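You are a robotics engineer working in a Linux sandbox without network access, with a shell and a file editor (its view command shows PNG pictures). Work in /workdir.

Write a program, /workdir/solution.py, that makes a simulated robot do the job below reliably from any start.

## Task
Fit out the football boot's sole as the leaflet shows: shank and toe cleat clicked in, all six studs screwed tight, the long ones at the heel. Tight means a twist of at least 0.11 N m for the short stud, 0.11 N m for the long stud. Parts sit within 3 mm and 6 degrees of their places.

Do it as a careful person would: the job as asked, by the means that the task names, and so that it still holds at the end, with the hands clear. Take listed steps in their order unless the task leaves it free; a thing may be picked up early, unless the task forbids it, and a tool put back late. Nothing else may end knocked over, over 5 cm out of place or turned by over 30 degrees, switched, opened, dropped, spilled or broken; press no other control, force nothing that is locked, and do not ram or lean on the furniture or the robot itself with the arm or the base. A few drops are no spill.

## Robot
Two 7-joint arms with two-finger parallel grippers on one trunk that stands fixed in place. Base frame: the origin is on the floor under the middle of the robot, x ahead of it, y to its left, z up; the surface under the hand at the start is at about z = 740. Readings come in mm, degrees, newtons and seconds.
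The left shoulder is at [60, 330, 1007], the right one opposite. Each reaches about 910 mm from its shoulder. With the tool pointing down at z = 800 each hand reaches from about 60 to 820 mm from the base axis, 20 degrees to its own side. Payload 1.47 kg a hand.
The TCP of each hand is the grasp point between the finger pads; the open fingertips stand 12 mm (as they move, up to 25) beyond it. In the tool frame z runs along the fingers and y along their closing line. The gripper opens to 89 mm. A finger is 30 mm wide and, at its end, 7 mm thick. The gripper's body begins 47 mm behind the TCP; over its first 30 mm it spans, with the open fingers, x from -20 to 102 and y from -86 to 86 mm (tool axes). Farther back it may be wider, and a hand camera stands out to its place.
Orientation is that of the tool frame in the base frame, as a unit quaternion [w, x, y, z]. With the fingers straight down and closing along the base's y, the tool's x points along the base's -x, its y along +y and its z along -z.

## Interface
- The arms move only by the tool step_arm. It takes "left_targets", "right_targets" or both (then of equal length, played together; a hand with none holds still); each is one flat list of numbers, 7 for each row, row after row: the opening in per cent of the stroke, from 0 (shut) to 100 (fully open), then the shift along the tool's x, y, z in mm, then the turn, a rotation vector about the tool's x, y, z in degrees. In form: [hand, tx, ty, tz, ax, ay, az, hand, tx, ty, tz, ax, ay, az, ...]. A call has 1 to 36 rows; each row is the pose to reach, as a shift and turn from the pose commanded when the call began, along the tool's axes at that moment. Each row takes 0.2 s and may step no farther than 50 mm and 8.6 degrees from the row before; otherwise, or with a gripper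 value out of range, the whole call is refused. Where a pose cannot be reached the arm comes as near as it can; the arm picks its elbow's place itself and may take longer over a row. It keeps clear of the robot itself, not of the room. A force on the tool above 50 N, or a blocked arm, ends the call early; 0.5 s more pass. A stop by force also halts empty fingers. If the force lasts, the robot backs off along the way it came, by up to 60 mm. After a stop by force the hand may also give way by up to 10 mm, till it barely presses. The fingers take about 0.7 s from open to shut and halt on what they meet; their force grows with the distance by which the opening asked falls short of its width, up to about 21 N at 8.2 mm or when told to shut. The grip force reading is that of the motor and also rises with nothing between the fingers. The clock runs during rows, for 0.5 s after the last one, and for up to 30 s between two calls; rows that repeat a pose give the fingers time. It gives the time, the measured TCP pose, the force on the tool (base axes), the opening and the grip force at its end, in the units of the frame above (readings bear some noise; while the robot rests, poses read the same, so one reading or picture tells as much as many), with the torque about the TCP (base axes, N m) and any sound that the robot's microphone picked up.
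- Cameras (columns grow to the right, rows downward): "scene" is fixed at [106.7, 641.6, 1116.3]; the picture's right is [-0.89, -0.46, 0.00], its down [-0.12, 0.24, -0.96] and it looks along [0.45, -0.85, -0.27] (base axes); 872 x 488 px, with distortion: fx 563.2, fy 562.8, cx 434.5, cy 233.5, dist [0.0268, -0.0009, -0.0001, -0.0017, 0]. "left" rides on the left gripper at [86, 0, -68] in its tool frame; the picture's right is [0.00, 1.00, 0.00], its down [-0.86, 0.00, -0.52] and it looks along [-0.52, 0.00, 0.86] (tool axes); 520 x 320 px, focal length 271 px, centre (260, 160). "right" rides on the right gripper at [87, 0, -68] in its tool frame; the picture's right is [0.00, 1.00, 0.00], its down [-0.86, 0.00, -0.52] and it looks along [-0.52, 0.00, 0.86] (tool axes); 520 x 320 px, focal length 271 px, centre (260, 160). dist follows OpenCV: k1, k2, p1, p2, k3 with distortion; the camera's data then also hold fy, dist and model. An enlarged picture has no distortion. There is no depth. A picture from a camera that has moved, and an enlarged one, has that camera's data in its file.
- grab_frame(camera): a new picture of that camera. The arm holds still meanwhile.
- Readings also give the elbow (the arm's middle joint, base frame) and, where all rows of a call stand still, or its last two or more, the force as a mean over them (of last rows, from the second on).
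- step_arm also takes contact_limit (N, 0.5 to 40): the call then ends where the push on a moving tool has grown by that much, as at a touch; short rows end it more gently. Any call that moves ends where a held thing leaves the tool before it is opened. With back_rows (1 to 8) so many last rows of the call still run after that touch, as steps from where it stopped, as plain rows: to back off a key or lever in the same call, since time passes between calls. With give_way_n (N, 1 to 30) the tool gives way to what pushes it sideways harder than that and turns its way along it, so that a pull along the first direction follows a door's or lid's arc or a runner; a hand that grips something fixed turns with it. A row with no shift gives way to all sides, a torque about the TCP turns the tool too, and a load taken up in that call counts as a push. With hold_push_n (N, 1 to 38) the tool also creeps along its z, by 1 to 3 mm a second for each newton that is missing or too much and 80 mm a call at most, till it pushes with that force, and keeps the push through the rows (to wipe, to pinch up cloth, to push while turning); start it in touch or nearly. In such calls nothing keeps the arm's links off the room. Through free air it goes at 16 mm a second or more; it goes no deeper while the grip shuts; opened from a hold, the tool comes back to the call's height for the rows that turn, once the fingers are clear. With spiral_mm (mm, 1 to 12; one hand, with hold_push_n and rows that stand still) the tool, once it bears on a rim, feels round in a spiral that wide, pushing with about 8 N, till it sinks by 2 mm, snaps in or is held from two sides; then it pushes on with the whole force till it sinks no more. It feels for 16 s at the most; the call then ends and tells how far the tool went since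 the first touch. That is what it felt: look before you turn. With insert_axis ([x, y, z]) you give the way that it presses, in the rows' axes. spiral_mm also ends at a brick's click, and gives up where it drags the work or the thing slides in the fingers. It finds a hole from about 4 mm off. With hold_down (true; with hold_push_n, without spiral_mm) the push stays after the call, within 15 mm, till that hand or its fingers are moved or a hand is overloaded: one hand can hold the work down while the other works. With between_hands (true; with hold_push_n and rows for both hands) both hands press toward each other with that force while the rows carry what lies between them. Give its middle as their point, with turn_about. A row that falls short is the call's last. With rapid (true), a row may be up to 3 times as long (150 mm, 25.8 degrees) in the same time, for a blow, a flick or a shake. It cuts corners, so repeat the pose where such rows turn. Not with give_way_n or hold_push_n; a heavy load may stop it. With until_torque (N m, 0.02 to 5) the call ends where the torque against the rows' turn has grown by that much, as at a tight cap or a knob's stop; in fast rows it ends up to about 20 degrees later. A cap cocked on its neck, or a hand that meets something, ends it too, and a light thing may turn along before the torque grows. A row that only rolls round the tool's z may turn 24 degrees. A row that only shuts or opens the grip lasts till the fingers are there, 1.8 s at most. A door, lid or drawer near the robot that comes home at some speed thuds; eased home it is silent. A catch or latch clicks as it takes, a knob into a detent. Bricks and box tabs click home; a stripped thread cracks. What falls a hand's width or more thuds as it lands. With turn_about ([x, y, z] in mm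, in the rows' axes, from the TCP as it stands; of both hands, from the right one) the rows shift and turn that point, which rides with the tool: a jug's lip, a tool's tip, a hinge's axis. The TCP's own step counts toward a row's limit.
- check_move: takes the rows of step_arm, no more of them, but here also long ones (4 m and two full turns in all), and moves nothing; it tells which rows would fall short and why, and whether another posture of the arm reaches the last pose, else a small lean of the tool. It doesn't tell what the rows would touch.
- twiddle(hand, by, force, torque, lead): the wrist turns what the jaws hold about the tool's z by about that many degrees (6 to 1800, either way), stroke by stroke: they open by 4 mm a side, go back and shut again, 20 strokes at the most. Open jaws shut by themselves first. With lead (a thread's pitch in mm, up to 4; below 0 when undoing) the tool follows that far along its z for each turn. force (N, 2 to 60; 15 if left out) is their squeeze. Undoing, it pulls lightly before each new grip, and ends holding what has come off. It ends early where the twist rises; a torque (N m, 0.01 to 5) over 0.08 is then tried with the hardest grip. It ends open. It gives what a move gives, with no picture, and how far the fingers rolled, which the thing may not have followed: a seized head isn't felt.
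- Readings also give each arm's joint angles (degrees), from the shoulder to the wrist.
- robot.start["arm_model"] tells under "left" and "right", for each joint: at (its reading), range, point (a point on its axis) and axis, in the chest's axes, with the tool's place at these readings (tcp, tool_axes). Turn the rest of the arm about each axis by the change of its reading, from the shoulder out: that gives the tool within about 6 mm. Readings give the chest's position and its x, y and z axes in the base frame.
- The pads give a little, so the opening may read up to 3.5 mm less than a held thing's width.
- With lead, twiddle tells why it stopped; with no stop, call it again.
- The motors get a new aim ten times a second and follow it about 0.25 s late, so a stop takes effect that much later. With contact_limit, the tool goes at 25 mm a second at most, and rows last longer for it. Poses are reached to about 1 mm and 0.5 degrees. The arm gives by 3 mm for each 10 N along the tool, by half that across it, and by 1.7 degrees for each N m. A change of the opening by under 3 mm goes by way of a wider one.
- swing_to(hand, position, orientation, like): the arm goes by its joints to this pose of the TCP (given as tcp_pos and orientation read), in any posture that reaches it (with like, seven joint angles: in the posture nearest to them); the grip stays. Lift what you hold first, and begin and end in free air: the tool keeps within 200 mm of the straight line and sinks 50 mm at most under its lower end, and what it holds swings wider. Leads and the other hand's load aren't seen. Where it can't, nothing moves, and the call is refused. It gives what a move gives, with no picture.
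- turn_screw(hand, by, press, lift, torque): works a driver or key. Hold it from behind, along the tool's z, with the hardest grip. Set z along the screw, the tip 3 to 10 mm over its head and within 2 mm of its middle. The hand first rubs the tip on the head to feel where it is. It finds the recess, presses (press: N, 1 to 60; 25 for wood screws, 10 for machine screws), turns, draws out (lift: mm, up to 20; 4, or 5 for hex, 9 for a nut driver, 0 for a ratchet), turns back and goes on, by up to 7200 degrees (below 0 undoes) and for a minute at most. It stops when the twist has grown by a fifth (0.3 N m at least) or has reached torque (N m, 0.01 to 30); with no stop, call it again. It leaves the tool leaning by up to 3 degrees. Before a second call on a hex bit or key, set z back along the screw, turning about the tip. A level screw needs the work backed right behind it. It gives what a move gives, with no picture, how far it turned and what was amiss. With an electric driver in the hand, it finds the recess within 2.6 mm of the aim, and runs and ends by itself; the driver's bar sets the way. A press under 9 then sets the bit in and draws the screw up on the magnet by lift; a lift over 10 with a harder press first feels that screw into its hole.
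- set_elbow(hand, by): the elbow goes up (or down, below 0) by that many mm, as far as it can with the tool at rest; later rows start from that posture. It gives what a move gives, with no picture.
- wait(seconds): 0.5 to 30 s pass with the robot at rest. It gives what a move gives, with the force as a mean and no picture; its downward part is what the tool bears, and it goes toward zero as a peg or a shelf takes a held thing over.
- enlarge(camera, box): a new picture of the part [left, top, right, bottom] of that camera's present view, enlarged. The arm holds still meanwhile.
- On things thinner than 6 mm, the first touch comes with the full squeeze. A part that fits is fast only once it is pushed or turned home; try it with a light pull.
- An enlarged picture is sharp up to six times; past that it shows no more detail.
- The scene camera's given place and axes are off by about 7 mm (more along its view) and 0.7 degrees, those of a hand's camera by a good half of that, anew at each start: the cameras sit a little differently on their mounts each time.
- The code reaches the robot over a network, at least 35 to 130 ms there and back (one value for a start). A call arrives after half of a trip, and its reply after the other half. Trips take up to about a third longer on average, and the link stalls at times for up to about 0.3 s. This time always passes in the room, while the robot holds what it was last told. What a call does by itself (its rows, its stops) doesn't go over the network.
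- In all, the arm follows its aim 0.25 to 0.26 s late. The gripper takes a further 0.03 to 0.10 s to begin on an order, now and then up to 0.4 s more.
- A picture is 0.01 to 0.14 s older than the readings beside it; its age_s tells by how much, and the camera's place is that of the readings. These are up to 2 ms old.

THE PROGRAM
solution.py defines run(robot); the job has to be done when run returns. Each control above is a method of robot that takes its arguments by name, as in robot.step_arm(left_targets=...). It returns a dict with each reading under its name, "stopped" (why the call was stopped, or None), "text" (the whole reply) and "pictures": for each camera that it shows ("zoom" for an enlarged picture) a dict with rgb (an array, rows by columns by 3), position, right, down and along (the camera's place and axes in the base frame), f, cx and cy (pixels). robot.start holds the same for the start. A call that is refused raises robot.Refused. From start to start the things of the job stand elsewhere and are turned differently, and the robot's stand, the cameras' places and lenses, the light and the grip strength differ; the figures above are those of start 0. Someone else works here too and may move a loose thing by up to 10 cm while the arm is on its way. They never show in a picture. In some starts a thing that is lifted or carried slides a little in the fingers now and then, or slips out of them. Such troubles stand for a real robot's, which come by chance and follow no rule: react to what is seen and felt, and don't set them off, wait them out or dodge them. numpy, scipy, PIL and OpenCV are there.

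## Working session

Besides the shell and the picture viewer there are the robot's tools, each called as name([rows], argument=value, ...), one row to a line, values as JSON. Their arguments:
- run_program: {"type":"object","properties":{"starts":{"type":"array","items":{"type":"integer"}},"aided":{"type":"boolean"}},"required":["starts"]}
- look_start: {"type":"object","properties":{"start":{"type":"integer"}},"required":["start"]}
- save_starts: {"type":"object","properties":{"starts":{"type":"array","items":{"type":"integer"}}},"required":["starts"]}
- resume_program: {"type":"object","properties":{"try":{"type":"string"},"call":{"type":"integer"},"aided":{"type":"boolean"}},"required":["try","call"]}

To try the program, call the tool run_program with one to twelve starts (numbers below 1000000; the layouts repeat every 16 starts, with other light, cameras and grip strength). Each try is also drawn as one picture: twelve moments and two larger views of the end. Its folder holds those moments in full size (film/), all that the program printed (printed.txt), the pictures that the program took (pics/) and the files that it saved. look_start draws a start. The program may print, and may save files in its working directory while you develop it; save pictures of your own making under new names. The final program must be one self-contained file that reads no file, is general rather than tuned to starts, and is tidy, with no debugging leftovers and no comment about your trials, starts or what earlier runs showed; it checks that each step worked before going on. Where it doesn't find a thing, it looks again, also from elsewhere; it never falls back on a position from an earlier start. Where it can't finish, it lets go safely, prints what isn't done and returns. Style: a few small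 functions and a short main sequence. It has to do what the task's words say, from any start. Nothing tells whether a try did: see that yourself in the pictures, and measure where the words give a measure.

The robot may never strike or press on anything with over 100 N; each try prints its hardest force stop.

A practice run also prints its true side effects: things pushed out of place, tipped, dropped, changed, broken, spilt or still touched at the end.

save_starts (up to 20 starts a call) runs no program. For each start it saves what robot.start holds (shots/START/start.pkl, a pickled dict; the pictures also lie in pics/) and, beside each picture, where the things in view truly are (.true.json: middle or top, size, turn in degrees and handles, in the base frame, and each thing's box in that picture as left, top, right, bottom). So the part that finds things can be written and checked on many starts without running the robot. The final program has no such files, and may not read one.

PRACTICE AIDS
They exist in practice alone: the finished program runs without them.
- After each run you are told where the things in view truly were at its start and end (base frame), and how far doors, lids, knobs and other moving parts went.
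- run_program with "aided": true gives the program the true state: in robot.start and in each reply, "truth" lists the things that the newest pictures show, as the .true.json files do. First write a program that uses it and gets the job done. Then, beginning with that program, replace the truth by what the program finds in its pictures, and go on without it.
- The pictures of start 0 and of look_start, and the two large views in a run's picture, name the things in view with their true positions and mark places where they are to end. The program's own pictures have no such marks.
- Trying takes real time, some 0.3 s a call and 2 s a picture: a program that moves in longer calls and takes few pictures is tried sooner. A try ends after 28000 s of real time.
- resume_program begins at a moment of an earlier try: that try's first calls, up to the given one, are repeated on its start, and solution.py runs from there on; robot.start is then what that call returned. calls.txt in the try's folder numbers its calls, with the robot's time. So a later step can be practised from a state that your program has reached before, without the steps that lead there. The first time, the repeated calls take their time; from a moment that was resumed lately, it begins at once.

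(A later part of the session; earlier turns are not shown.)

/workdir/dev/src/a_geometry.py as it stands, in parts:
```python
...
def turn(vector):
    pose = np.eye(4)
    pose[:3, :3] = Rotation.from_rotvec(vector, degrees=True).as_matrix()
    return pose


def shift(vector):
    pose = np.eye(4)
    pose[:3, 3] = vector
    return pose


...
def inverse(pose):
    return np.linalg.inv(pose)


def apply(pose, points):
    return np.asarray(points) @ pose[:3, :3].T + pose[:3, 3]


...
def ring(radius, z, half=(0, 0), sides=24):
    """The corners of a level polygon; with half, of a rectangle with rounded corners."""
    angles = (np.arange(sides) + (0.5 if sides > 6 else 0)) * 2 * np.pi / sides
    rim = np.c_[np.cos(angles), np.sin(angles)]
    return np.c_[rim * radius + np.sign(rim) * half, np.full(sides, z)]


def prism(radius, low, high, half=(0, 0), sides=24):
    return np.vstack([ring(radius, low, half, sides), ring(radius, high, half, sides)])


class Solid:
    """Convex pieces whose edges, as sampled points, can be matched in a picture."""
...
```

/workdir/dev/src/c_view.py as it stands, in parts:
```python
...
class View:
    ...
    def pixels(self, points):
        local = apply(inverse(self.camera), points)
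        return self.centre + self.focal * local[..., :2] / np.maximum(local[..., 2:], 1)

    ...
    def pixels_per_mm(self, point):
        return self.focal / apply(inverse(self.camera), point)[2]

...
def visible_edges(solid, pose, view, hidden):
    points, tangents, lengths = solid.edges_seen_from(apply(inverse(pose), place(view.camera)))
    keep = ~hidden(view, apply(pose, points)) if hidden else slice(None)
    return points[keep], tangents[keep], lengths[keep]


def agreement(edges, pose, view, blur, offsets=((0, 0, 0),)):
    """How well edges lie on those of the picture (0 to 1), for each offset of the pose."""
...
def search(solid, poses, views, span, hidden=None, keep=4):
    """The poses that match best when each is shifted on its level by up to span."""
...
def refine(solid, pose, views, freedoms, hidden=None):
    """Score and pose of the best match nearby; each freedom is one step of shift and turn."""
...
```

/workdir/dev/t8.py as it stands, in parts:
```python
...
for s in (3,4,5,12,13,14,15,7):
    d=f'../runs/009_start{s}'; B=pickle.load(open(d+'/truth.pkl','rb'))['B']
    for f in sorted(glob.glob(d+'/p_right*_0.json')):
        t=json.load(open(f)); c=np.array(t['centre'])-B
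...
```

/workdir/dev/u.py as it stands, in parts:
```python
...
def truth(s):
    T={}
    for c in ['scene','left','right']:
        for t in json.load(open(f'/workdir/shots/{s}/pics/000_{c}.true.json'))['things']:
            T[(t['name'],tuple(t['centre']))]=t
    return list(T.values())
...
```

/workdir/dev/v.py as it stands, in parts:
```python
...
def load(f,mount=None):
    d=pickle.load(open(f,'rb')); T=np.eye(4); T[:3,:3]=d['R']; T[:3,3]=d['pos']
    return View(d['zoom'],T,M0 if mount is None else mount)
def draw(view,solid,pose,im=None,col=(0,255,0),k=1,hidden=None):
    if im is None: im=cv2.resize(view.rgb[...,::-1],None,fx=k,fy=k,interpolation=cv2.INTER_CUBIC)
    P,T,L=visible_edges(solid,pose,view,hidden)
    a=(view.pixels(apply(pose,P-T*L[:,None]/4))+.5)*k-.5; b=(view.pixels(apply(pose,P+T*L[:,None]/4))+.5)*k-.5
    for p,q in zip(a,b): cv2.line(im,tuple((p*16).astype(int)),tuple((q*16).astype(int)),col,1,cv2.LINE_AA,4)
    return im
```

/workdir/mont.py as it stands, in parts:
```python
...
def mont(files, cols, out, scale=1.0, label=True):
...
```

```bash
cd /workdir; cat dev/lib1.py dev/h.py dev/e6.py dev/v.py dev/t2.py dev/t9.py; nproc; free -g
```

```text
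import time, pickle
import numpy as np, cv2
from scipy.spatial.transform import Rotation as Rot
np.set_printoptions(precision=2, suppress=True, linewidth=200)
UP = np.array([0., 0, 1])

def rot(v):
    return Rot.from_rotvec(v, degrees=True).as_matrix()

def down(yaw, pitch=0.0):
    return rot([0, 0, yaw]) @ np.diag([-1., 1, -1]) @ rot([0, pitch, 0])

def swing_twist(R):
    axis = np.cross(-UP, R[:, 2]); n = np.linalg.norm(axis)
    swing = axis / max(n, 1e-9) * np.degrees(np.arctan2(n, -R[2, 2]))
    x = rot(-swing) @ R[:, 0]
    return swing, np.degrees(np.arctan2(-x[1], -x[0]))

def save(n, p):
    cv2.imwrite(n + '.png', cv2.cvtColor(p['rgb'], cv2.COLOR_RGB2BGR))

class Arm:
    def __init__(s, robot, side):
        s.robot, s.side = robot, side
        s.sign = 1 if side == 'left' else -1
        s.shoulder = np.array([60, 330. * s.sign, 1007])
        s.take(robot.start); s.grip = min(100, s.gap / .89)
    def take(s, r):
        s.r = r
        if s.side + '_tcp_pos' not in r: return r
        s.pos = np.array(r[s.side + '_tcp_pos'], float)
        w, x, y, z = r[s.side + '_orientation']
        s.R = Rot.from_quat([x, y, z, w]).as_matrix()
        s.gap = r[s.side + '_finger_gap']; s.force = np.array(r[s.side + '_force']); s.q = r[s.side + '_joint angles']
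        s.torque = np.array(r[s.side + '_wrist_torque'])
        return r
    def rows(s, rows, **kw):
        return s.take(s.robot.step_arm(**{s.side + '_targets': [float(v) for v in np.ravel(rows)]}, **kw))
    def bearing(s, pos):
        d = np.asarray(pos)[:2] - s.shoulder[:2]
        return np.degrees(np.arctan2(d[1], d[0]))
    def spare(s, pos, R):
        d = pos - 247 * R[:, 2] - s.shoulder
        along = d @ R[:, 2]
        return 649 - np.hypot(along, np.sqrt(max(d @ d - along ** 2, 0)) - 76)
    def go(s, pos=None, R=None, grip=None, step=45, hold=2, **kw):
        pos = s.pos if pos is None else np.array(pos, float)
        R = s.R if R is None else R
        if grip is not None: s.grip = grip
        p0 = s.pos
        (s0, y0), (s1, y1) = swing_twist(s.R), swing_twist(R)
        y0 += 360 * round((s.bearing(p0) + 180 + s.sign * s.q[6] - y0) / 360)
        if abs((y1 - y0 + 180) % 360 - 180) < 25: y1 = y0 + (y1 - y0 + 180) % 360 - 180
        else: y1 = s.bearing(pos) + (y1 - s.bearing(pos)) % 360
        n = int(max(1, np.ceil(np.linalg.norm(pos - p0) / step), np.ceil((abs(y1 - y0) + np.linalg.norm(s1 - s0)) / 8.)))
        path = [(p0 + t * (pos - p0), rot(s0 + t * (s1 - s0)) @ down(y0 + t * (y1 - y0))) for t in np.arange(1, n + 1) / n]
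        for k in range(0, n, 21):
            part = path[k:k + 21]
            part += part[-1:] * hold
            r = s.rows([[s.grip, *(s.R.T @ (p - s.pos)), *Rot.from_matrix(s.R.T @ Q).as_rotvec(degrees=True)] for p, Q in part], **kw)
            if r['stopped']: break
        s.err = (s.pos - pos, Rot.from_matrix(s.R @ R.T).as_rotvec(degrees=True))
        return r
    def see_pose(s, target, psi, dist, lean=0):
        out = rot([0, 0, s.bearing(target) + 90])[:, 0]
        for extra in range(0, 50, 5):
            R = rot(-out * (lean + extra)) @ down(s.bearing(target) + psi)
            pos = target - R @ (np.array([86, 0, -68]) + dist * np.array([-.36, 0, .933]))
            if s.spare(pos, R) > 15: break
        return pos, R
    def zoom(s, name, pts, cam=None, wide=False):
        cam = cam or s.side
        p = s.robot.grab_frame(camera=cam)['pictures'][cam] if cam == 'scene' else dict(f=271, cx=260, cy=160, rgb=np.zeros((320, 520)))
        if cam == 'scene': P, A = p['position'], np.array([p['right'], p['down'], p['along']])
        else:
            P = s.pos + s.R @ [86.5, 0, -68]; A = np.array([[0, 1, 0], [-.857, 0, -.515], [-.515, 0, .857]]) @ s.R.T
        d = (np.array(pts) - P) @ A.T
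        uv = d[:, :2] / d[:, 2:] * p['f'] + [p['cx'], p['cy']]
        H, W = p['rgb'].shape[:2]
        box = [*np.maximum(uv.min(0), 0), *np.minimum(uv.max(0), [W, H])]
        r = s.robot.enlarge(camera=cam, box=[int(round(b)) for b in box])
        save(name, r['pictures']['zoom'])
        pickle.dump(dict(zoom=r['pictures']['zoom'], pos=s.pos, R=s.R, side=s.side, box=box), open(name + '.pkl', 'wb'))
        return r
    def wide(s, name):
        p = s.robot.grab_frame(camera=s.side)['pictures'][s.side]
        save(name, p)
        pickle.dump(dict(zoom=p, pos=s.pos, R=s.R, side=s.side), open(name + '.pkl', 'wb'))
def cube(c, h):
    return np.array(c) + np.array([[a, b, d] for a in (-1, 1) for b in (-1, 1) for d in (-1, 1)]) * h
LOG=open('log.txt','w')
def log(a,tag):
    extra=[l for l in a.r['text'].split('\n') if not l.startswith(('left_','right_','clock','chest','left joints','right joints','stopped','stops so'))]
    print(f"{tag} t={a.r['clock']} p={a.pos} F={a.force} T={a.torque} gap={a.gap} gf={a.r[a.side+'_grip_force']} stop={str(a.r['stopped'])[:150]} {extra}",file=LOG,flush=True)
def tip(gap): return 55*np.sqrt(1-((gap/2-9)/55)**2)-29.9
def fine(a,pos,R,**k):
    a.go(pos,R,**k); a.go(pos,R,hold=1)
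def yaw_for(a,pos,yaw):
    return min((yaw,yaw+180),key=lambda y:abs((y-a.bearing(pos))%360-180))
def pick(a,c,yaw,w,h):
    R=down(yaw_for(a,c,yaw)); g=(w+14)/.89
    a.go([*a.pos[:2],960]); a.go([*c[:2],960],R,grip=g)
    z=740+h+tip(w)
    fine(a,[*c[:2],z+25],R); a.go([*c[:2],z],R,step=12); log(a,'down')
    a.go(grip=0,hold=0); a.rows([[0,0,0,0,0,0,0]]*3); log(a,'shut')
    z=a.pos[2]
    a.go([*c[:2],960],R); log(a,'lift')
    return z-740
BOOTS={0:(593,-121),1:(443,29),2:(593,-71),3:(493,-21),4:(493,-121),5:(543,29),6:(443,29),7:(643,-21),8:(443,29),9:(543,-71),10:(443,29),11:(593,-21),12:(493,29),13:(493,-71),14:(543,-121),15:(443,-71)}
import json
def posts(p):
    im=cv2.GaussianBlur(p['rgb'].astype(np.float32)+4,(0,0),0.7)
    y=np.log(im[...,1]/im[...,2]); g=im.mean(2); br=g>np.percentile(g,85)
    rg=np.log(im[...,0]/im[...,1])
    return y-np.median(y[br]), rg-np.median(rg[br])
def see(a,target,psi,dist,lean=0,off=22):
    out = rot([0, 0, a.bearing(target) + 90])[:, 0]
    for extra in range(0, 50, 5):
        R = rot(-out * (lean + extra)) @ down(a.bearing(target) + psi)
        pos = target - R @ (np.array([86, 0, -68]) + dist * np.array([-np.sin(np.radians(off)), 0, np.cos(np.radians(off))]))
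        if a.spare(pos, R) > 20: break
    a.go(pos,R)
KEY=None
def run(robot):
    L = Arm(robot, 'left'); Rr = Arm(robot, 'right')
    T=robot.start['truth']
    key=[t['centre'] for t in T if t['name']=='heel bridge'][0]
    s=min(KEY,key=lambda k:np.linalg.norm(np.array(KEY[k])-key))
    B=np.array([*BOOTS[s],876.]); things={}
    def note(r):
        for t in r.get('truth',[]): things[(t['name'],*t['centre'])]=t
    note(robot.start)
    park=lambda a:a.go([300,420*a.sign,1050],down(100*a.sign))
    for a in (L,Rr):
        park(a); e=a.r[a.side+'_elbow']; a.take(robot.set_elbow(hand=a.side,by=300)); print(a.side,e,a.r[a.side+'_elbow'],a.q,file=LOG)
    for a in (L,Rr):
        f=lambda psi: psi if a.sign>0 else 360-psi
        see(a,B+[-50,35*a.sign,0],f(50),300,0); a.wide(f'o_{a.side}')
        for k,(psi,dist,lean,off) in enumerate([(50,200,0,31),(110,190,25,28),(180,200,0,28),(230,190,0,28),(290,200,25,31)]):
            see(a,B+[0,40,0],f(psi),dist,lean,off); note(a.zoom(f'c_{a.side}{k}',cube(B+[0,41,0],[45,85,5]))); print(a.side,k,a.q,*a.err,file=LOG)
        for k,(x,y,psi) in enumerate([(110,0,230),(100,250,180),(-110,250,120),(-120,0,60)]):
            see(a,B+[x,y*a.sign+40,-136],f(psi),330,0,26); a.wide(f's_{a.side}{k}'); print(a.side,'s',k,a.q,*a.err,file=LOG)
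        k=0
        for t in list(things.values()):
            if t['name'].split()[-1] not in ('rail','bridge','shank','cleat','stud') or ('stud' in t['name'])!=(a.side=='right'): continue
            c=np.array(t['centre']); k+=1
            for j,psi in enumerate((130,220) if 'stud' in t['name'] else (180,)):
                see(a,c,psi,280,0,20); h=max(t['size'])/2+12
                note(a.zoom(f"p_{a.side}{k}_{j}",cube(c,[h,h,10])))
                json.dump(t,open(f"p_{a.side}{k}_{j}.json",'w'))
        a.go([*a.pos[:2],max(a.pos[2],960)]); park(a)
    pickle.dump(dict(B=B,things=list(things.values()),layout=s),open('truth.pkl','wb'))
from u import *
import glob as _g, time
for _f in sorted(_g.glob('/workdir/dev/src/*.py')): exec(compile(open(_f).read(),_f,'exec'))
M0=shift([86.5,0,-68])@turn(Y*-31.13)@turn(Z*90)
def load(f,mount=None):
    d=pickle.load(open(f,'rb')); T=np.eye(4); T[:3,:3]=d['R']; T[:3,3]=d['pos']
    return View(d['zoom'],T,M0 if mount is None else mount)
def draw(view,solid,pose,im=None,col=(0,255,0),k=1,hidden=None):
    if im is None: im=cv2.resize(view.rgb[...,::-1],None,fx=k,fy=k,interpolation=cv2.INTER_CUBIC)
    P,T,L=visible_edges(solid,pose,view,hidden)
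    a=(view.pixels(apply(pose,P-T*L[:,None]/4))+.5)*k-.5; b=(view.pixels(apply(pose,P+T*L[:,None]/4))+.5)*k-.5
    for p,q in zip(a,b): cv2.line(im,tuple((p*16).astype(int)),tuple((q*16).astype(int)),col,1,cv2.LINE_AA,4)
    return im
from u import *
from scipy.optimize import least_squares
def posts(p):
    im=p['rgb'].astype(np.float32)+4
    im=cv2.GaussianBlur(im,(0,0),0.7)
    # yellowness
    y=np.log(im[...,1]/im[...,2]); 
    g=im.mean(2); br=g>np.percentile(g,85)
    y0=np.median(y[br]); r0=np.median(np.log(im[...,0]/im[...,1])[br])
    rg=np.log(im[...,0]/im[...,1])-r0
    m=((y-y0>0.3)&(rg<0.5)&(rg>-0.05)).astype(np.uint8)
    m=cv2.morphologyEx(m,cv2.MORPH_CLOSE,np.ones((3,3)))
    out=[]
    for c in cv2.findContours(m,cv2.RETR_EXTERNAL,cv2.CHAIN_APPROX_NONE)[0]:
        h=cv2.convexHull(c); M=cv2.moments(h)
        x,yy,w,hh=cv2.boundingRect(h)
        if M['m00']>120 and M['m00']<1500 and x>0 and yy>0 and x+w<520 and yy+hh<320: out.append((M['m10']/M['m00'],M['m01']/M['m00'],M['m00']))
    return np.array(out),m
for run,B in [('004_start0',[595,-90]),('004_start8',[445,60])]:
    nom=np.array([[-24,-60],[24,-60],[-24,-12],[24,-12],[-20.5,70],[20.5,70]])+B
    nom=np.c_[nom,np.full(6,875.)]
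    obs=[];V=[];ms=[]
    for si,side in enumerate(['left','right']):
        for k in range(9):
            d=pickle.load(open(f'../runs/{run}/{side}{k}.pkl','rb')); p=d['zoom']
            b,m=posts(p); ms.append(cv2.cvtColor(m*255,cv2.COLOR_GRAY2BGR)//2+p['rgb'][...,::-1]//2)
            W=back(p,b[:,:2],875)
            for j in range(6):
                e=np.linalg.norm(W-nom[j],axis=1)
                if e.min()<14: obs.append((si,len(V),j,*b[e.argmin()]))
            V.append(d)
            A=np.array([p['right'],p['down'],p['along']])
            if k<3: print(side,d['R'].T@(p['position']-d['pos']),(A@d['R']).ravel()*100,p['f'])
    def cam(p,x):
        A=np.array([p['right'],p['down'],p['along']]); 
        q=dict(p); q['position']=p['position']+x[:3]@A
        A=Rot.from_rotvec(x[3:6],degrees=True).as_matrix()@A
        q['right'],q['down'],q['along']=A
        return q
    def res(x,sep=False):
        r=[]
        for si,v,j,u_,v_,a in obs:
            q=cam(V[v]['zoom'],x[si*6:si*6+6]); X=x[12:30].reshape(6,3)[j]+(x[30:33] if si and sep else 0)
            r+=list((proj(q,X)-[u_,v_])*((X-q['position'])@q['along'])/q['f'])
        return np.array(r)
    for sep in (False,True):
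        s=least_squares(res,np.r_[np.zeros(12),nom.ravel(),0,0,0],loss='soft_l1',f_scale=.2,args=(sep,))
        print(len(obs),'rms',np.sqrt(np.mean(s.fun**2)),np.median(abs(s.fun)),'\n',s.x[:6],s.x[6:12],s.x[30:]); 
        if not sep: print(s.x[12:30].reshape(6,3).T)
    o=np.array(obs)
    print(np.array([s.fun.reshape(-1,2)[o[:,1]==v].mean(0) for v in range(18)]).T)
mont(ms[:6],3,'../m1.png')
from v import *
exec(open('t2.py').read().split('for run,B')[0].split('least_squares\n')[1])
POSTS=np.array([[-24.5,-24,0],[24.5,-24,0],[-24.5,24,0],[24.5,24,0],[-18.7,107,0],[22.3,107,0]])
def post(r=5.75,h=3.8,ri=2.8): return Solid(prism(r,-h,h),prism(ri,h,h+.05))
POST=post()
XY=np.eye(6)[:2]
def observe(v,B,mode):
    b,m=posts(dict(rgb=v.rgb)); out=[]
    if not len(b): return out
    W=v.on_level(b[:,:2],B[2])
    for j,p in enumerate(POSTS+B):
        e=norm(W-p)
        if e.min()<14:
            w=W[e.argmin()]; s=1
            if mode:
                s,T=refine(POST,shift(w),[v],XY); w=place(T)
            out.append((j,v.pixels(w),s))
    return out
def bundle(obs,B,usef=0,zs=3):
    def res(x):
        boot=shift(B+x[12:15])@turn(Z*x[15]); r=[]
        for si,v,o in obs:
            v.mount=M0@shift(x[si*6:si*6+3])@turn(x[si*6+3:si*6+6])
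            P=apply(boot,POSTS[[k[0] for k in o]])
            r+=list(((v.centre+(v.pixels(P)-v.centre)*(1+usef*x[16+si]/100)-[k[1] for k in o])/v.pixels_per_mm(B)).ravel())
        return np.r_[r,x[:12]*.15/np.tile([4,4,7,.4,.4,.4],2),x[14]*.15/zs,x[16:]*.15/.5]
    s=least_squares(res,np.zeros(18),loss='soft_l1',f_scale=.25); res(s.x)
    return s
if __name__=='__main__':
  for s_ in (3,4,5,7,12,13,14,15):
    d=f'../runs/009_start{s_}'; B=pickle.load(open(d+'/truth.pkl','rb'))['B']
    for mode in (0,1):
        obs=[]
        for si,side in enumerate(['left','right']):
            for k in range(5):
                v=load(f'{d}/c_{side}{k}.pkl'); obs.append((si,v,observe(v,B,mode)))
        s=bundle(obs,B)
        print(s_,mode,sum(len(o[2]) for o in obs),'rms %.3f'%np.std(s.fun[:-15]),'minscore %.2f'%min(k[2] for o in obs for k in o[2]),s.x[:16])
    pickle.dump(([obs[0][1].mount,obs[5][1].mount],shift(B+s.x[12:15])@turn(Z*s.x[15])),open(d+'/cal.pkl','wb'))
2
               total        used        free      shared  buff/cache   available
Mem:               3           0           3           0           0           3
Swap:              0           0           0
```

```bash
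cd /workdir; cat dev/u.py; cat mont.py; ls runs; ls runs/009_start4; ls runs/009_start4/pics | head; python3 -c "
import pickle
t=pickle.load(open('runs/009_start4/truth.pkl','rb'))
print(t['B'])
for x in t['things']: print({k:v for k,v in x.items() if k!='box'})
"
```

```text
import pickle, json, numpy as np, cv2, glob, sys
from scipy.spatial.transform import Rotation as Rot
np.set_printoptions(precision=2, suppress=True, linewidth=200)
sys.path.insert(0,'/workdir')
from mont import mont
def proj(p, X):
    d=np.asarray(X,float)-p['position']; z=d@p['along']
    return np.stack([p['cx']+p['f']*(d@p['right'])/z, p['cy']+p['f']*(d@p['down'])/z],-1)
def back(p, uv, z):
    uv=np.atleast_2d(uv).astype(float)
    r=p['along']+(uv[:,:1]-p['cx'])/p['f']*p['right']+(uv[:,1:]-p['cy'])/p['f']*p['down']
    return p['position']+r*((z-p['position'][2])/r[:,2:])
def truth(s):
    T={}
    for c in ['scene','left','right']:
        for t in json.load(open(f'/workdir/shots/{s}/pics/000_{c}.true.json'))['things']:
            T[(t['name'],tuple(t['centre']))]=t
    return list(T.values())
def start(s): return pickle.load(open(f'/workdir/shots/{s}/start.pkl','rb'))
import sys, cv2, numpy as np
def mont(files, cols, out, scale=1.0, label=True):
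    ims=[cv2.imread(f) if isinstance(f,str) else f for f in files]
    h=max(i.shape[0] for i in ims); w=max(i.shape[1] for i in ims)
    rows=(len(ims)+cols-1)//cols
    M=np.zeros((rows*h,cols*w,3),np.uint8)
    for k,i in enumerate(ims):
        i=i.copy()
        if label and isinstance(files[k],str): cv2.putText(i,'/'.join(files[k].split('/')[-3:]),(3,12),0,0.4,(0,255,255),1)
        M[(k//cols)*h:(k//cols)*h+i.shape[0],(k%cols)*w:(k%cols)*w+i.shape[1]]=i
    if scale!=1: M=cv2.resize(M,None,fx=scale,fy=scale,interpolation=cv2.INTER_AREA if scale<1 else cv2.INTER_CUBIC)
    cv2.imwrite(out,M)
if __name__=='__main__':
    mont(sys.argv[4:],int(sys.argv[2]),sys.argv[1],float(sys.argv[3]))
001_start0
003_start0
004_start0
004_start8
005_start8
006_start8
007_start8
008_start8
009_start12
009_start13
009_start14
009_start15
009_start3
009_start4
009_start5
009_start7
c_left0.pkl
c_left0.png
c_left1.pkl
c_left1.png
c_left2.pkl
c_left2.png
c_left3.pkl
c_left3.png
c_left4.pkl
c_left4.png
c_right0.pkl
c_right0.png
c_right1.pkl
c_right1.png
c_right2.pkl
c_right2.png
c_right3.pkl
c_right3.png
c_right4.pkl
c_right4.png
cal.pkl
calls.txt
film
film.png
log.txt
o_left.pkl
o_left.png
o_right.pkl
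o_right.png
p_left1_0.json
p_left1_0.pkl
p_left1_0.png
p_left2_0.json
p_left2_0.pkl
p_left2_0.png
p_left3_0.json
p_left3_0.pkl
p_left3_0.png
p_left4_0.json
p_left4_0.pkl
p_left4_0.png
p_left5_0.json
p_left5_0.pkl
p_left5_0.png
p_right1_0.json
p_right1_0.pkl
p_right1_0.png
p_right1_1.json
p_right1_1.pkl
p_right1_1.png
p_right2_0.json
p_right2_0.pkl
p_right2_0.png
p_right2_1.json
p_right2_1.pkl
p_right2_1.png
p_right3_0.json
p_right3_0.pkl
p_right3_0.png
p_right3_1.json
p_right3_1.pkl
p_right3_1.png
p_right4_0.json
p_right4_0.pkl
p_right4_0.png
p_right4_1.json
p_right4_1.pkl
p_right4_1.png
p_right5_0.json
p_right5_0.pkl
p_right5_0.png
p_right5_1.json
p_right5_1.pkl
p_right5_1.png
p_right6_0.json
p_right6_0.pkl
p_right6_0.png
p_right6_1.json
p_right6_1.pkl
p_right6_1.png
pics
printed.txt
s_left0.pkl
s_left0.png
s_left1.pkl
s_left1.png
s_left2.pkl
s_left2.png
s_left3.pkl
s_left3.png
s_right0.pkl
s_right0.png
s_right1.pkl
s_right1.png
s_right2.pkl
s_right2.png
s_right3.pkl
s_right3.png
solution.py
truth.pkl
000_left.json
000_left.png
000_right.json
000_right.png
000_scene.json
000_scene.png
007_left.json
007_left.png
010_zoom.json
010_zoom.png
[ 493. -121.  876.]
{'name': 'forefoot rail', 'centre': [337.0, -49.0, 744.0], 'size': [69.0, 21.0, 8.0], 'yaw': 136.0, 'tilt': 0, 'foot_top_z': [740.0, 748.0]}
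{'name': 'forefoot rail', 'centre': [343.0, 124.0, 744.0], 'size': [69.0, 21.0, 8.0], 'yaw': 64.0, 'tilt': 0, 'foot_top_z': [740.0, 748.0]}
{'name': 'heel bridge', 'centre': [545.0, 152.0, 744.0], 'size': [62.0, 21.0, 8.0], 'yaw': -98.0, 'tilt': 0, 'foot_top_z': [740.0, 748.0]}
{'name': 'arch shank', 'centre': [612.0, 301.0, 746.0], 'size': [44.0, 16.0, 12.0], 'yaw': -162.0, 'tilt': 0, 'foot_top_z': [740.0, 752.0]}
{'name': 'toe cleat', 'centre': [548.0, 90.0, 747.0], 'size': [12.0, 28.0, 14.0], 'yaw': -124.0, 'tilt': 0, 'foot_top_z': [740.0, 754.0]}
{'name': 'short stud', 'centre': [338.0, -119.0, 750.0], 'size': [20.0, 17.0, 20.0], 'yaw': 107.0, 'tilt': 0, 'foot_top_z': [740.0, 759.0]}
{'name': 'short stud', 'centre': [392.0, -393.0, 750.0], 'size': [20.0, 17.0, 20.0], 'yaw': -8.0, 'tilt': 0, 'foot_top_z': [740.0, 759.0]}
{'name': 'short stud', 'centre': [491.0, -216.0, 748.0], 'size': [20.0, 17.0, 20.0], 'yaw': 102.0, 'tilt': 90, 'foot_top_z': [736.0, 761.0]}
{'name': 'short stud', 'centre': [548.0, -286.0, 750.0], 'size': [20.0, 17.0, 20.0], 'yaw': -157.0, 'tilt': 0, 'foot_top_z': [740.0, 759.0]}
{'name': 'long stud', 'centre': [402.0, -329.0, 749.0], 'size': [20.0, 17.0, 24.0], 'yaw': 43.0, 'tilt': 105, 'foot_top_z': [737.0, 760.0]}
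{'name': 'long stud', 'centre': [489.0, -371.0, 762.0], 'size': [20.0, 17.0, 24.0], 'yaw': -5.0, 'tilt': 0, 'foot_top_z': [750.0, 774.0]}
{'name': 'leaflet', 'centre': [799.0, -98.0, 873.0], 'size': [420.0, 193.0, 265.0], 'yaw': -88.0, 'tilt': 0, 'foot_top_z': [740.0, 1005.0]}
```

View /workdir/start0/pics/000_scene.png

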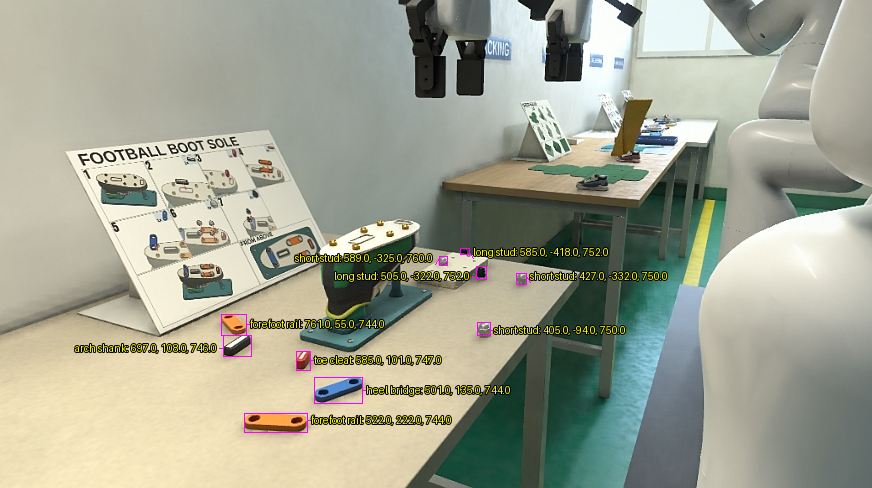

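```bash
cd /workdir/dev; sed -i 's/for mode in (0,1):/for mode in (0,):/' t9.py; python3 t9.py; cd ..; d=runs/009_start4; python3 mont.py m1.png 3 1 $d/o_left.png $d/s_left?.png $d/o_right.png $d/s_right?.png $d/c_left0.png $d/c_left2.png
```

```text
3 0 60 rms 0.190 minscore 1.00 [ 0.51 -6.35  0.57 -0.2  -0.16 -0.24 -0.49 -0.72 -1.29 -0.34 -0.17  0.18 -0.16 -0.01  0.13 -0.24]
4 0 60 rms 0.212 minscore 1.00 [ 1.85 -0.75 -5.54 -0.32 -0.21  0.5   5.07 -0.21  1.96 -0.02  0.16  0.13 -0.07  0.21  0.36 -0.33]
5 0 60 rms 0.176 minscore 1.00 [ 1.83 -0.26 -5.6   0.12  0.12 -0.06  0.97  0.45  3.94 -0.52 -0.3  -0.24 -0.08  0.24  0.34 -0.03]
7 0 60 rms 0.164 minscore 1.00 [-2.13  2.36  4.81 -0.06 -0.1   0.11  1.56 -3.72 -5.76 -0.31 -0.04 -0.34  0.23  0.24 -0.24  0.18]
12 0 60 rms 0.190 minscore 1.00 [ 0.11 -0.48 -3.76 -0.61 -0.17 -0.    2.38 -4.01 -2.28  0.01  0.4   0.06  0.07  0.22  0.17  0.09]
13 0 60 rms 0.115 minscore 1.00 [ 1.34  0.49  1.72 -0.1  -0.27 -0.14  2.1  -4.27  3.4  -0.31  0.25 -0.07  0.2   0.17  0.15  0.16]
14 0 60 rms 0.124 minscore 1.00 [ 0.45 -3.79 -2.48  0.32  0.39 -0.47  4.65  0.55  0.2  -0.52 -0.06 -0.48  0.25  0.14  0.09  0.23]
15 0 60 rms 0.128 minscore 1.00 [ 0.84  3.16  2.51 -0.24  0.01  0.15 -1.5  -2.4   0.59 -0.22 -0.09 -0.15  0.15  0.08 -0.02  0.11]
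```

View /workdir/m1.png

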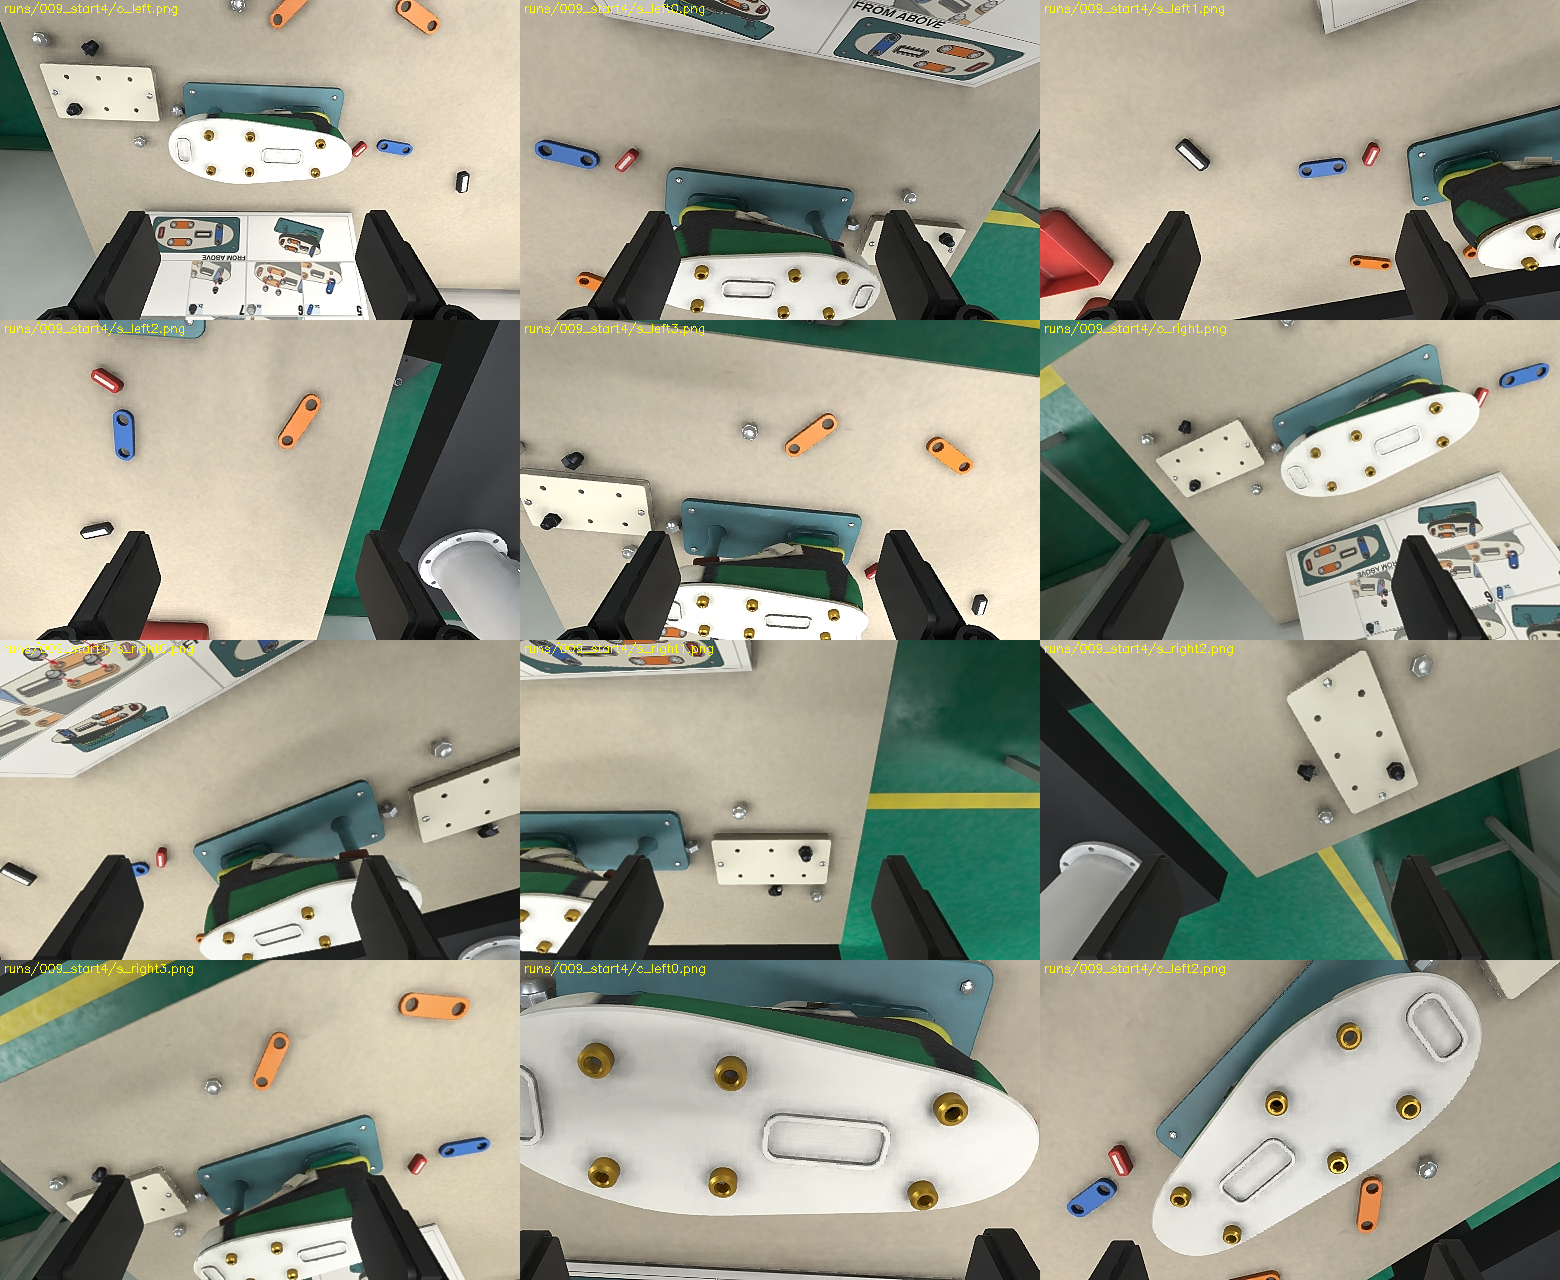

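```bash
cd /workdir/dev; cat > t10.py <<'E'
from v import *
ims=[]
for s in (3,4,5,12,13,14,15):
    d=f'../runs/009_start{s}'
    M,B=pickle.load(open(d+'/cal.pkl','rb'))
    for f in sorted(glob.glob(d+'/p_right*_0.json')):
        t=json.load(open(f))
        if t['tilt']>5 or (s in(4,14)):
            for j in (0,1):
                v=load(f.replace('_0.json',f'_{j}.pkl'),M[1]); c=v.pixels(t['centre']); k=v.pixels_per_mm(t['centre'])
                im=cv2.warpAffine(v.rgb[...,::-1],np.array([[5/k,0,95-c[0]*5/k],[0,5/k,95-c[1]*5/k]]),(190,190),flags=cv2.INTER_CUBIC)
                cv2.putText(im,f"{s} {t['name'][:5]} t{t['tilt']} {k:.1f}",(2,12),0,.45,(0,0,255)); ims.append(im)
mont(ims,8,'../m1.png')
E
python3 t10.py
```

```text
(no output)
```

View /workdir/m1.png

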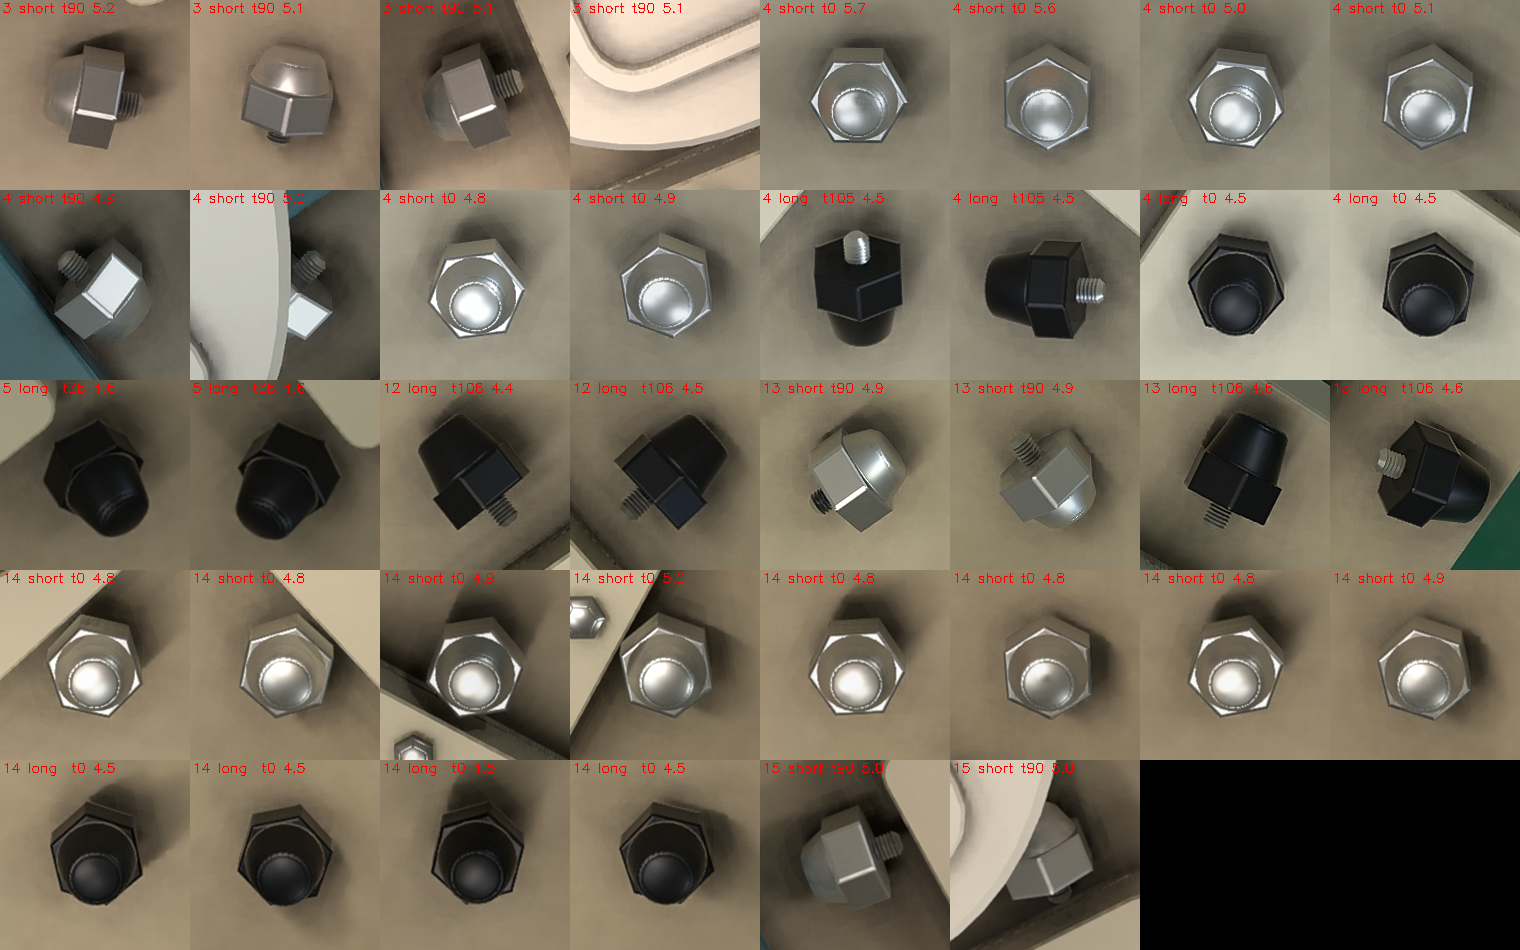

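```bash
cd /workdir/dev; cat > t11.py <<'E'
from v import *
def stud(p):
    rt,h0,h1,rh,r0,r1,h2=p
    return Solid(prism(rt,0,h0,sides=16),prism(rh,h0,h1,sides=6),np.vstack([ring(r0,h1,sides=24),ring(r1,h2,sides=24)]))
P={'short':np.array([2.4,5.5,13.5,9.8,8.1,5.3,18.7]),'long':np.array([2.4,5.5,13.5,9.8,8.1,5.3,22.7])}
items={'short':[],'long':[]}
for s in (3,4,5,12,13,15):
    d=f'../runs/009_start{s}'
    M,B=pickle.load(open(d+'/cal.pkl','rb'))
    for f in sorted(glob.glob(d+'/p_right*_0.json')):
        t=json.load(open(f)); kind=t['name'].split()[0]
        if t['tilt']<5 and s not in (4,12): continue
        V=[load(f.replace('_0.json',f'_{j}.pkl'),M[1]) for j in (0,1)]
        if abs(t['centre'][1]-B[1,3]+105)<12 and t['centre'][0]-B[0,3]>-40: V=V[:1]
        H=19.5 if kind=='short' else 23.5
        S=stud(P[kind])
        if t['tilt']<5: poses=[shift(t['centre'])@turn(Z*t['yaw'])@shift([0,0,-H/2])]
        else: poses=[shift(t['centre'])@turn(Z*y)@turn(X*t['tilt'])@turn(Z*r)@shift([0,0,-H/2]) for y in range(0,360,10) for r in (0,)]
        t0=time.time()
        best=max((refine(S,p,V,np.diag([1,1,1,5,5,5])) for p in search(S,poses,V,3,keep=2)),key=lambda r:r[0])
        T=best[1]; print(s,kind,t['tilt'],'%.2f'%best[0],apply(T,[0,0,H/2])-t['centre'],'tilt %.1f'%np.degrees(np.arccos(T[2,2])),'low %.2f'%apply(T,S.corners)[:,2].min(),'%.1fs'%(time.time()-t0))
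        items[kind].append([V,T,t])
pickle.dump(items,open('studs.pkl','wb')) if 0 else None
for kind in items:
    p=P[kind]
    for it in range(3):
        def sc(q):
            S=stud(q); return np.mean([agreement(visible_edges(S,T,v,None),T,v,.2) for V,T,t in items[kind] for v in V])
        for i in range(7):
            ds=np.arange(-.6,.61,.1); v=[sc(p+np.eye(7)[i]*d) for d in ds]; p=p+np.eye(7)[i]*ds[np.argmax(v)]
        S=stud(p)
        for o in items[kind]: o[1]=refine(S,o[1],o[0],np.diag([1,1,1,5,5,5]))[1]
        print(kind,p,sc(p))
    P[kind]=p
ims=[]
for kind in items:
    S=stud(P[kind])
    for V,T,t in items[kind]:
        print(kind,t['tilt'],len(V),'tilt %.1f'%np.degrees(np.arccos(T[2,2])),'low %.2f'%apply(T,S.corners)[:,2].min(),apply(inverse(T),t['centre']))
        for v in V:
            c=(v.pixels(t['centre'])*1.5).astype(int); im=draw(v,S,T,k=1.5); ims.append(cv2.getRectSubPix(im,(220,220),tuple(map(float,c))))
mont(ims[:35],7,'../m1.png')
E
python3 t11.py
```

```text
3 short 90 0.33 [ 0.03 -0.55  1.71] tilt 88.4 low 739.81 1.1s
3 short 90 0.40 [ 0.93 -0.33  3.29] tilt 89.4 low 741.45 0.8s
4 short 0 0.41 [ 0.06 -0.53  0.54] tilt 0.9 low 740.76 0.8s
4 short 0 0.36 [ 0.4  -0.15  2.5 ] tilt 1.1 low 742.70 0.7s
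4 short 90 0.42 [-0.37 -0.83  3.02] tilt 88.9 low 741.14 0.9s
4 short 0 0.27 [ 1.03 -0.61  0.66] tilt 7.8 low 740.68 0.5s
4 long 105 0.44 [-0.48 -0.58  0.16] tilt 103.1 low 739.22 0.9s
4 long 0 0.42 [-0.69 -1.03 -0.87] tilt 0.8 low 749.35 0.5s
5 long 38 0.45 [-0.77 -0.37  1.23] tilt 38.2 low 740.26 0.8s
12 short 0 0.39 [ 0.55 -0.18  0.98] tilt 0.6 low 741.21 0.6s
12 short 0 0.41 [-0.05  0.26  0.67] tilt 0.9 low 740.88 0.5s
12 short 0 0.40 [0.11 0.15 1.43] tilt 0.7 low 741.65 0.7s
12 short 0 0.33 [ 2.39 -1.05 -0.1 ] tilt 10.5 low 749.88 0.6s
12 long 0 0.43 [ 0.38 -0.44  1.79] tilt 0.8 low 742.00 0.7s
12 long 106 0.30 [ 0.55 -0.03  0.66] tilt 103.6 low 740.81 1.2s
13 short 90 0.23 [0.36 0.1  1.97] tilt 88.0 low 741.27 0.9s
13 long 106 0.41 [-0.1  -0.66  0.57] tilt 103.9 low 739.64 1.0s
15 short 90 0.43 [ 1.46 -0.57  6.16] tilt 89.1 low 744.30 0.5s
short [ 2.2  5.5 13.5  9.7  8.3  5.3 18.8] 0.38063616911628756
short [ 2.3  5.5 13.5  9.6  8.4  5.3 18.9] 0.3865083273068133
short [ 2.2  5.5 13.5  9.6  8.4  5.3 19. ] 0.3866440156408985
long [ 2.3  5.6 13.4  9.7  7.8  5.4 22.7] 0.4243292380128596
long [ 2.3  5.6 13.3  9.7  7.7  5.5 22.8] 0.42933107110322427
long [ 2.3  5.6 13.3  9.7  7.7  5.5 22.8] 0.42823618061049634
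short 90 2 tilt 88.8 low 740.22 [ 0.59 -1.82  9.29]
short 90 1 tilt 89.6 low 743.45 [-1.08 -5.22 10.25]
short 0 2 tilt 0.7 low 740.23 [0.57 0.24 9.74]
short 0 2 tilt 1.2 low 742.46 [-0.37  0.38  7.5 ]
short 90 1 tilt 89.6 low 743.32 [ 1.2  -4.98  9.74]
short 0 2 tilt 7.0 low 741.99 [ 1.02 -0.65  7.95]
short 0 2 tilt 4.7 low 740.63 [-0.16 -0.66  9.26]
short 0 2 tilt 0.8 low 740.36 [0.19 0.01 9.61]
short 0 2 tilt 0.7 low 741.06 [-0.16 -0.04  8.91]
short 0 2 tilt 10.7 low 749.60 [-1.82 -1.77 10.63]
short 90 2 tilt 89.8 low 740.60 [ 0.59 -2.19 10.21]
short 90 1 tilt 89.2 low 745.34 [-1.91 -6.97 10.18]
long 105 2 tilt 104.3 low 739.43 [-0.72  0.25 11.99]
long 0 2 tilt 1.1 low 749.39 [ 0.97  0.61 12.55]
long 38 2 tilt 39.3 low 740.30 [-0.08 -0.34 10.4 ]
long 0 2 tilt 0.8 low 741.63 [ 0.57  0.28 10.34]
long 106 2 tilt 104.5 low 741.13 [-0.02 -1.03 11.38]
long 106 2 tilt 104.4 low 739.79 [ 0.52 -0.5  11.31]
```

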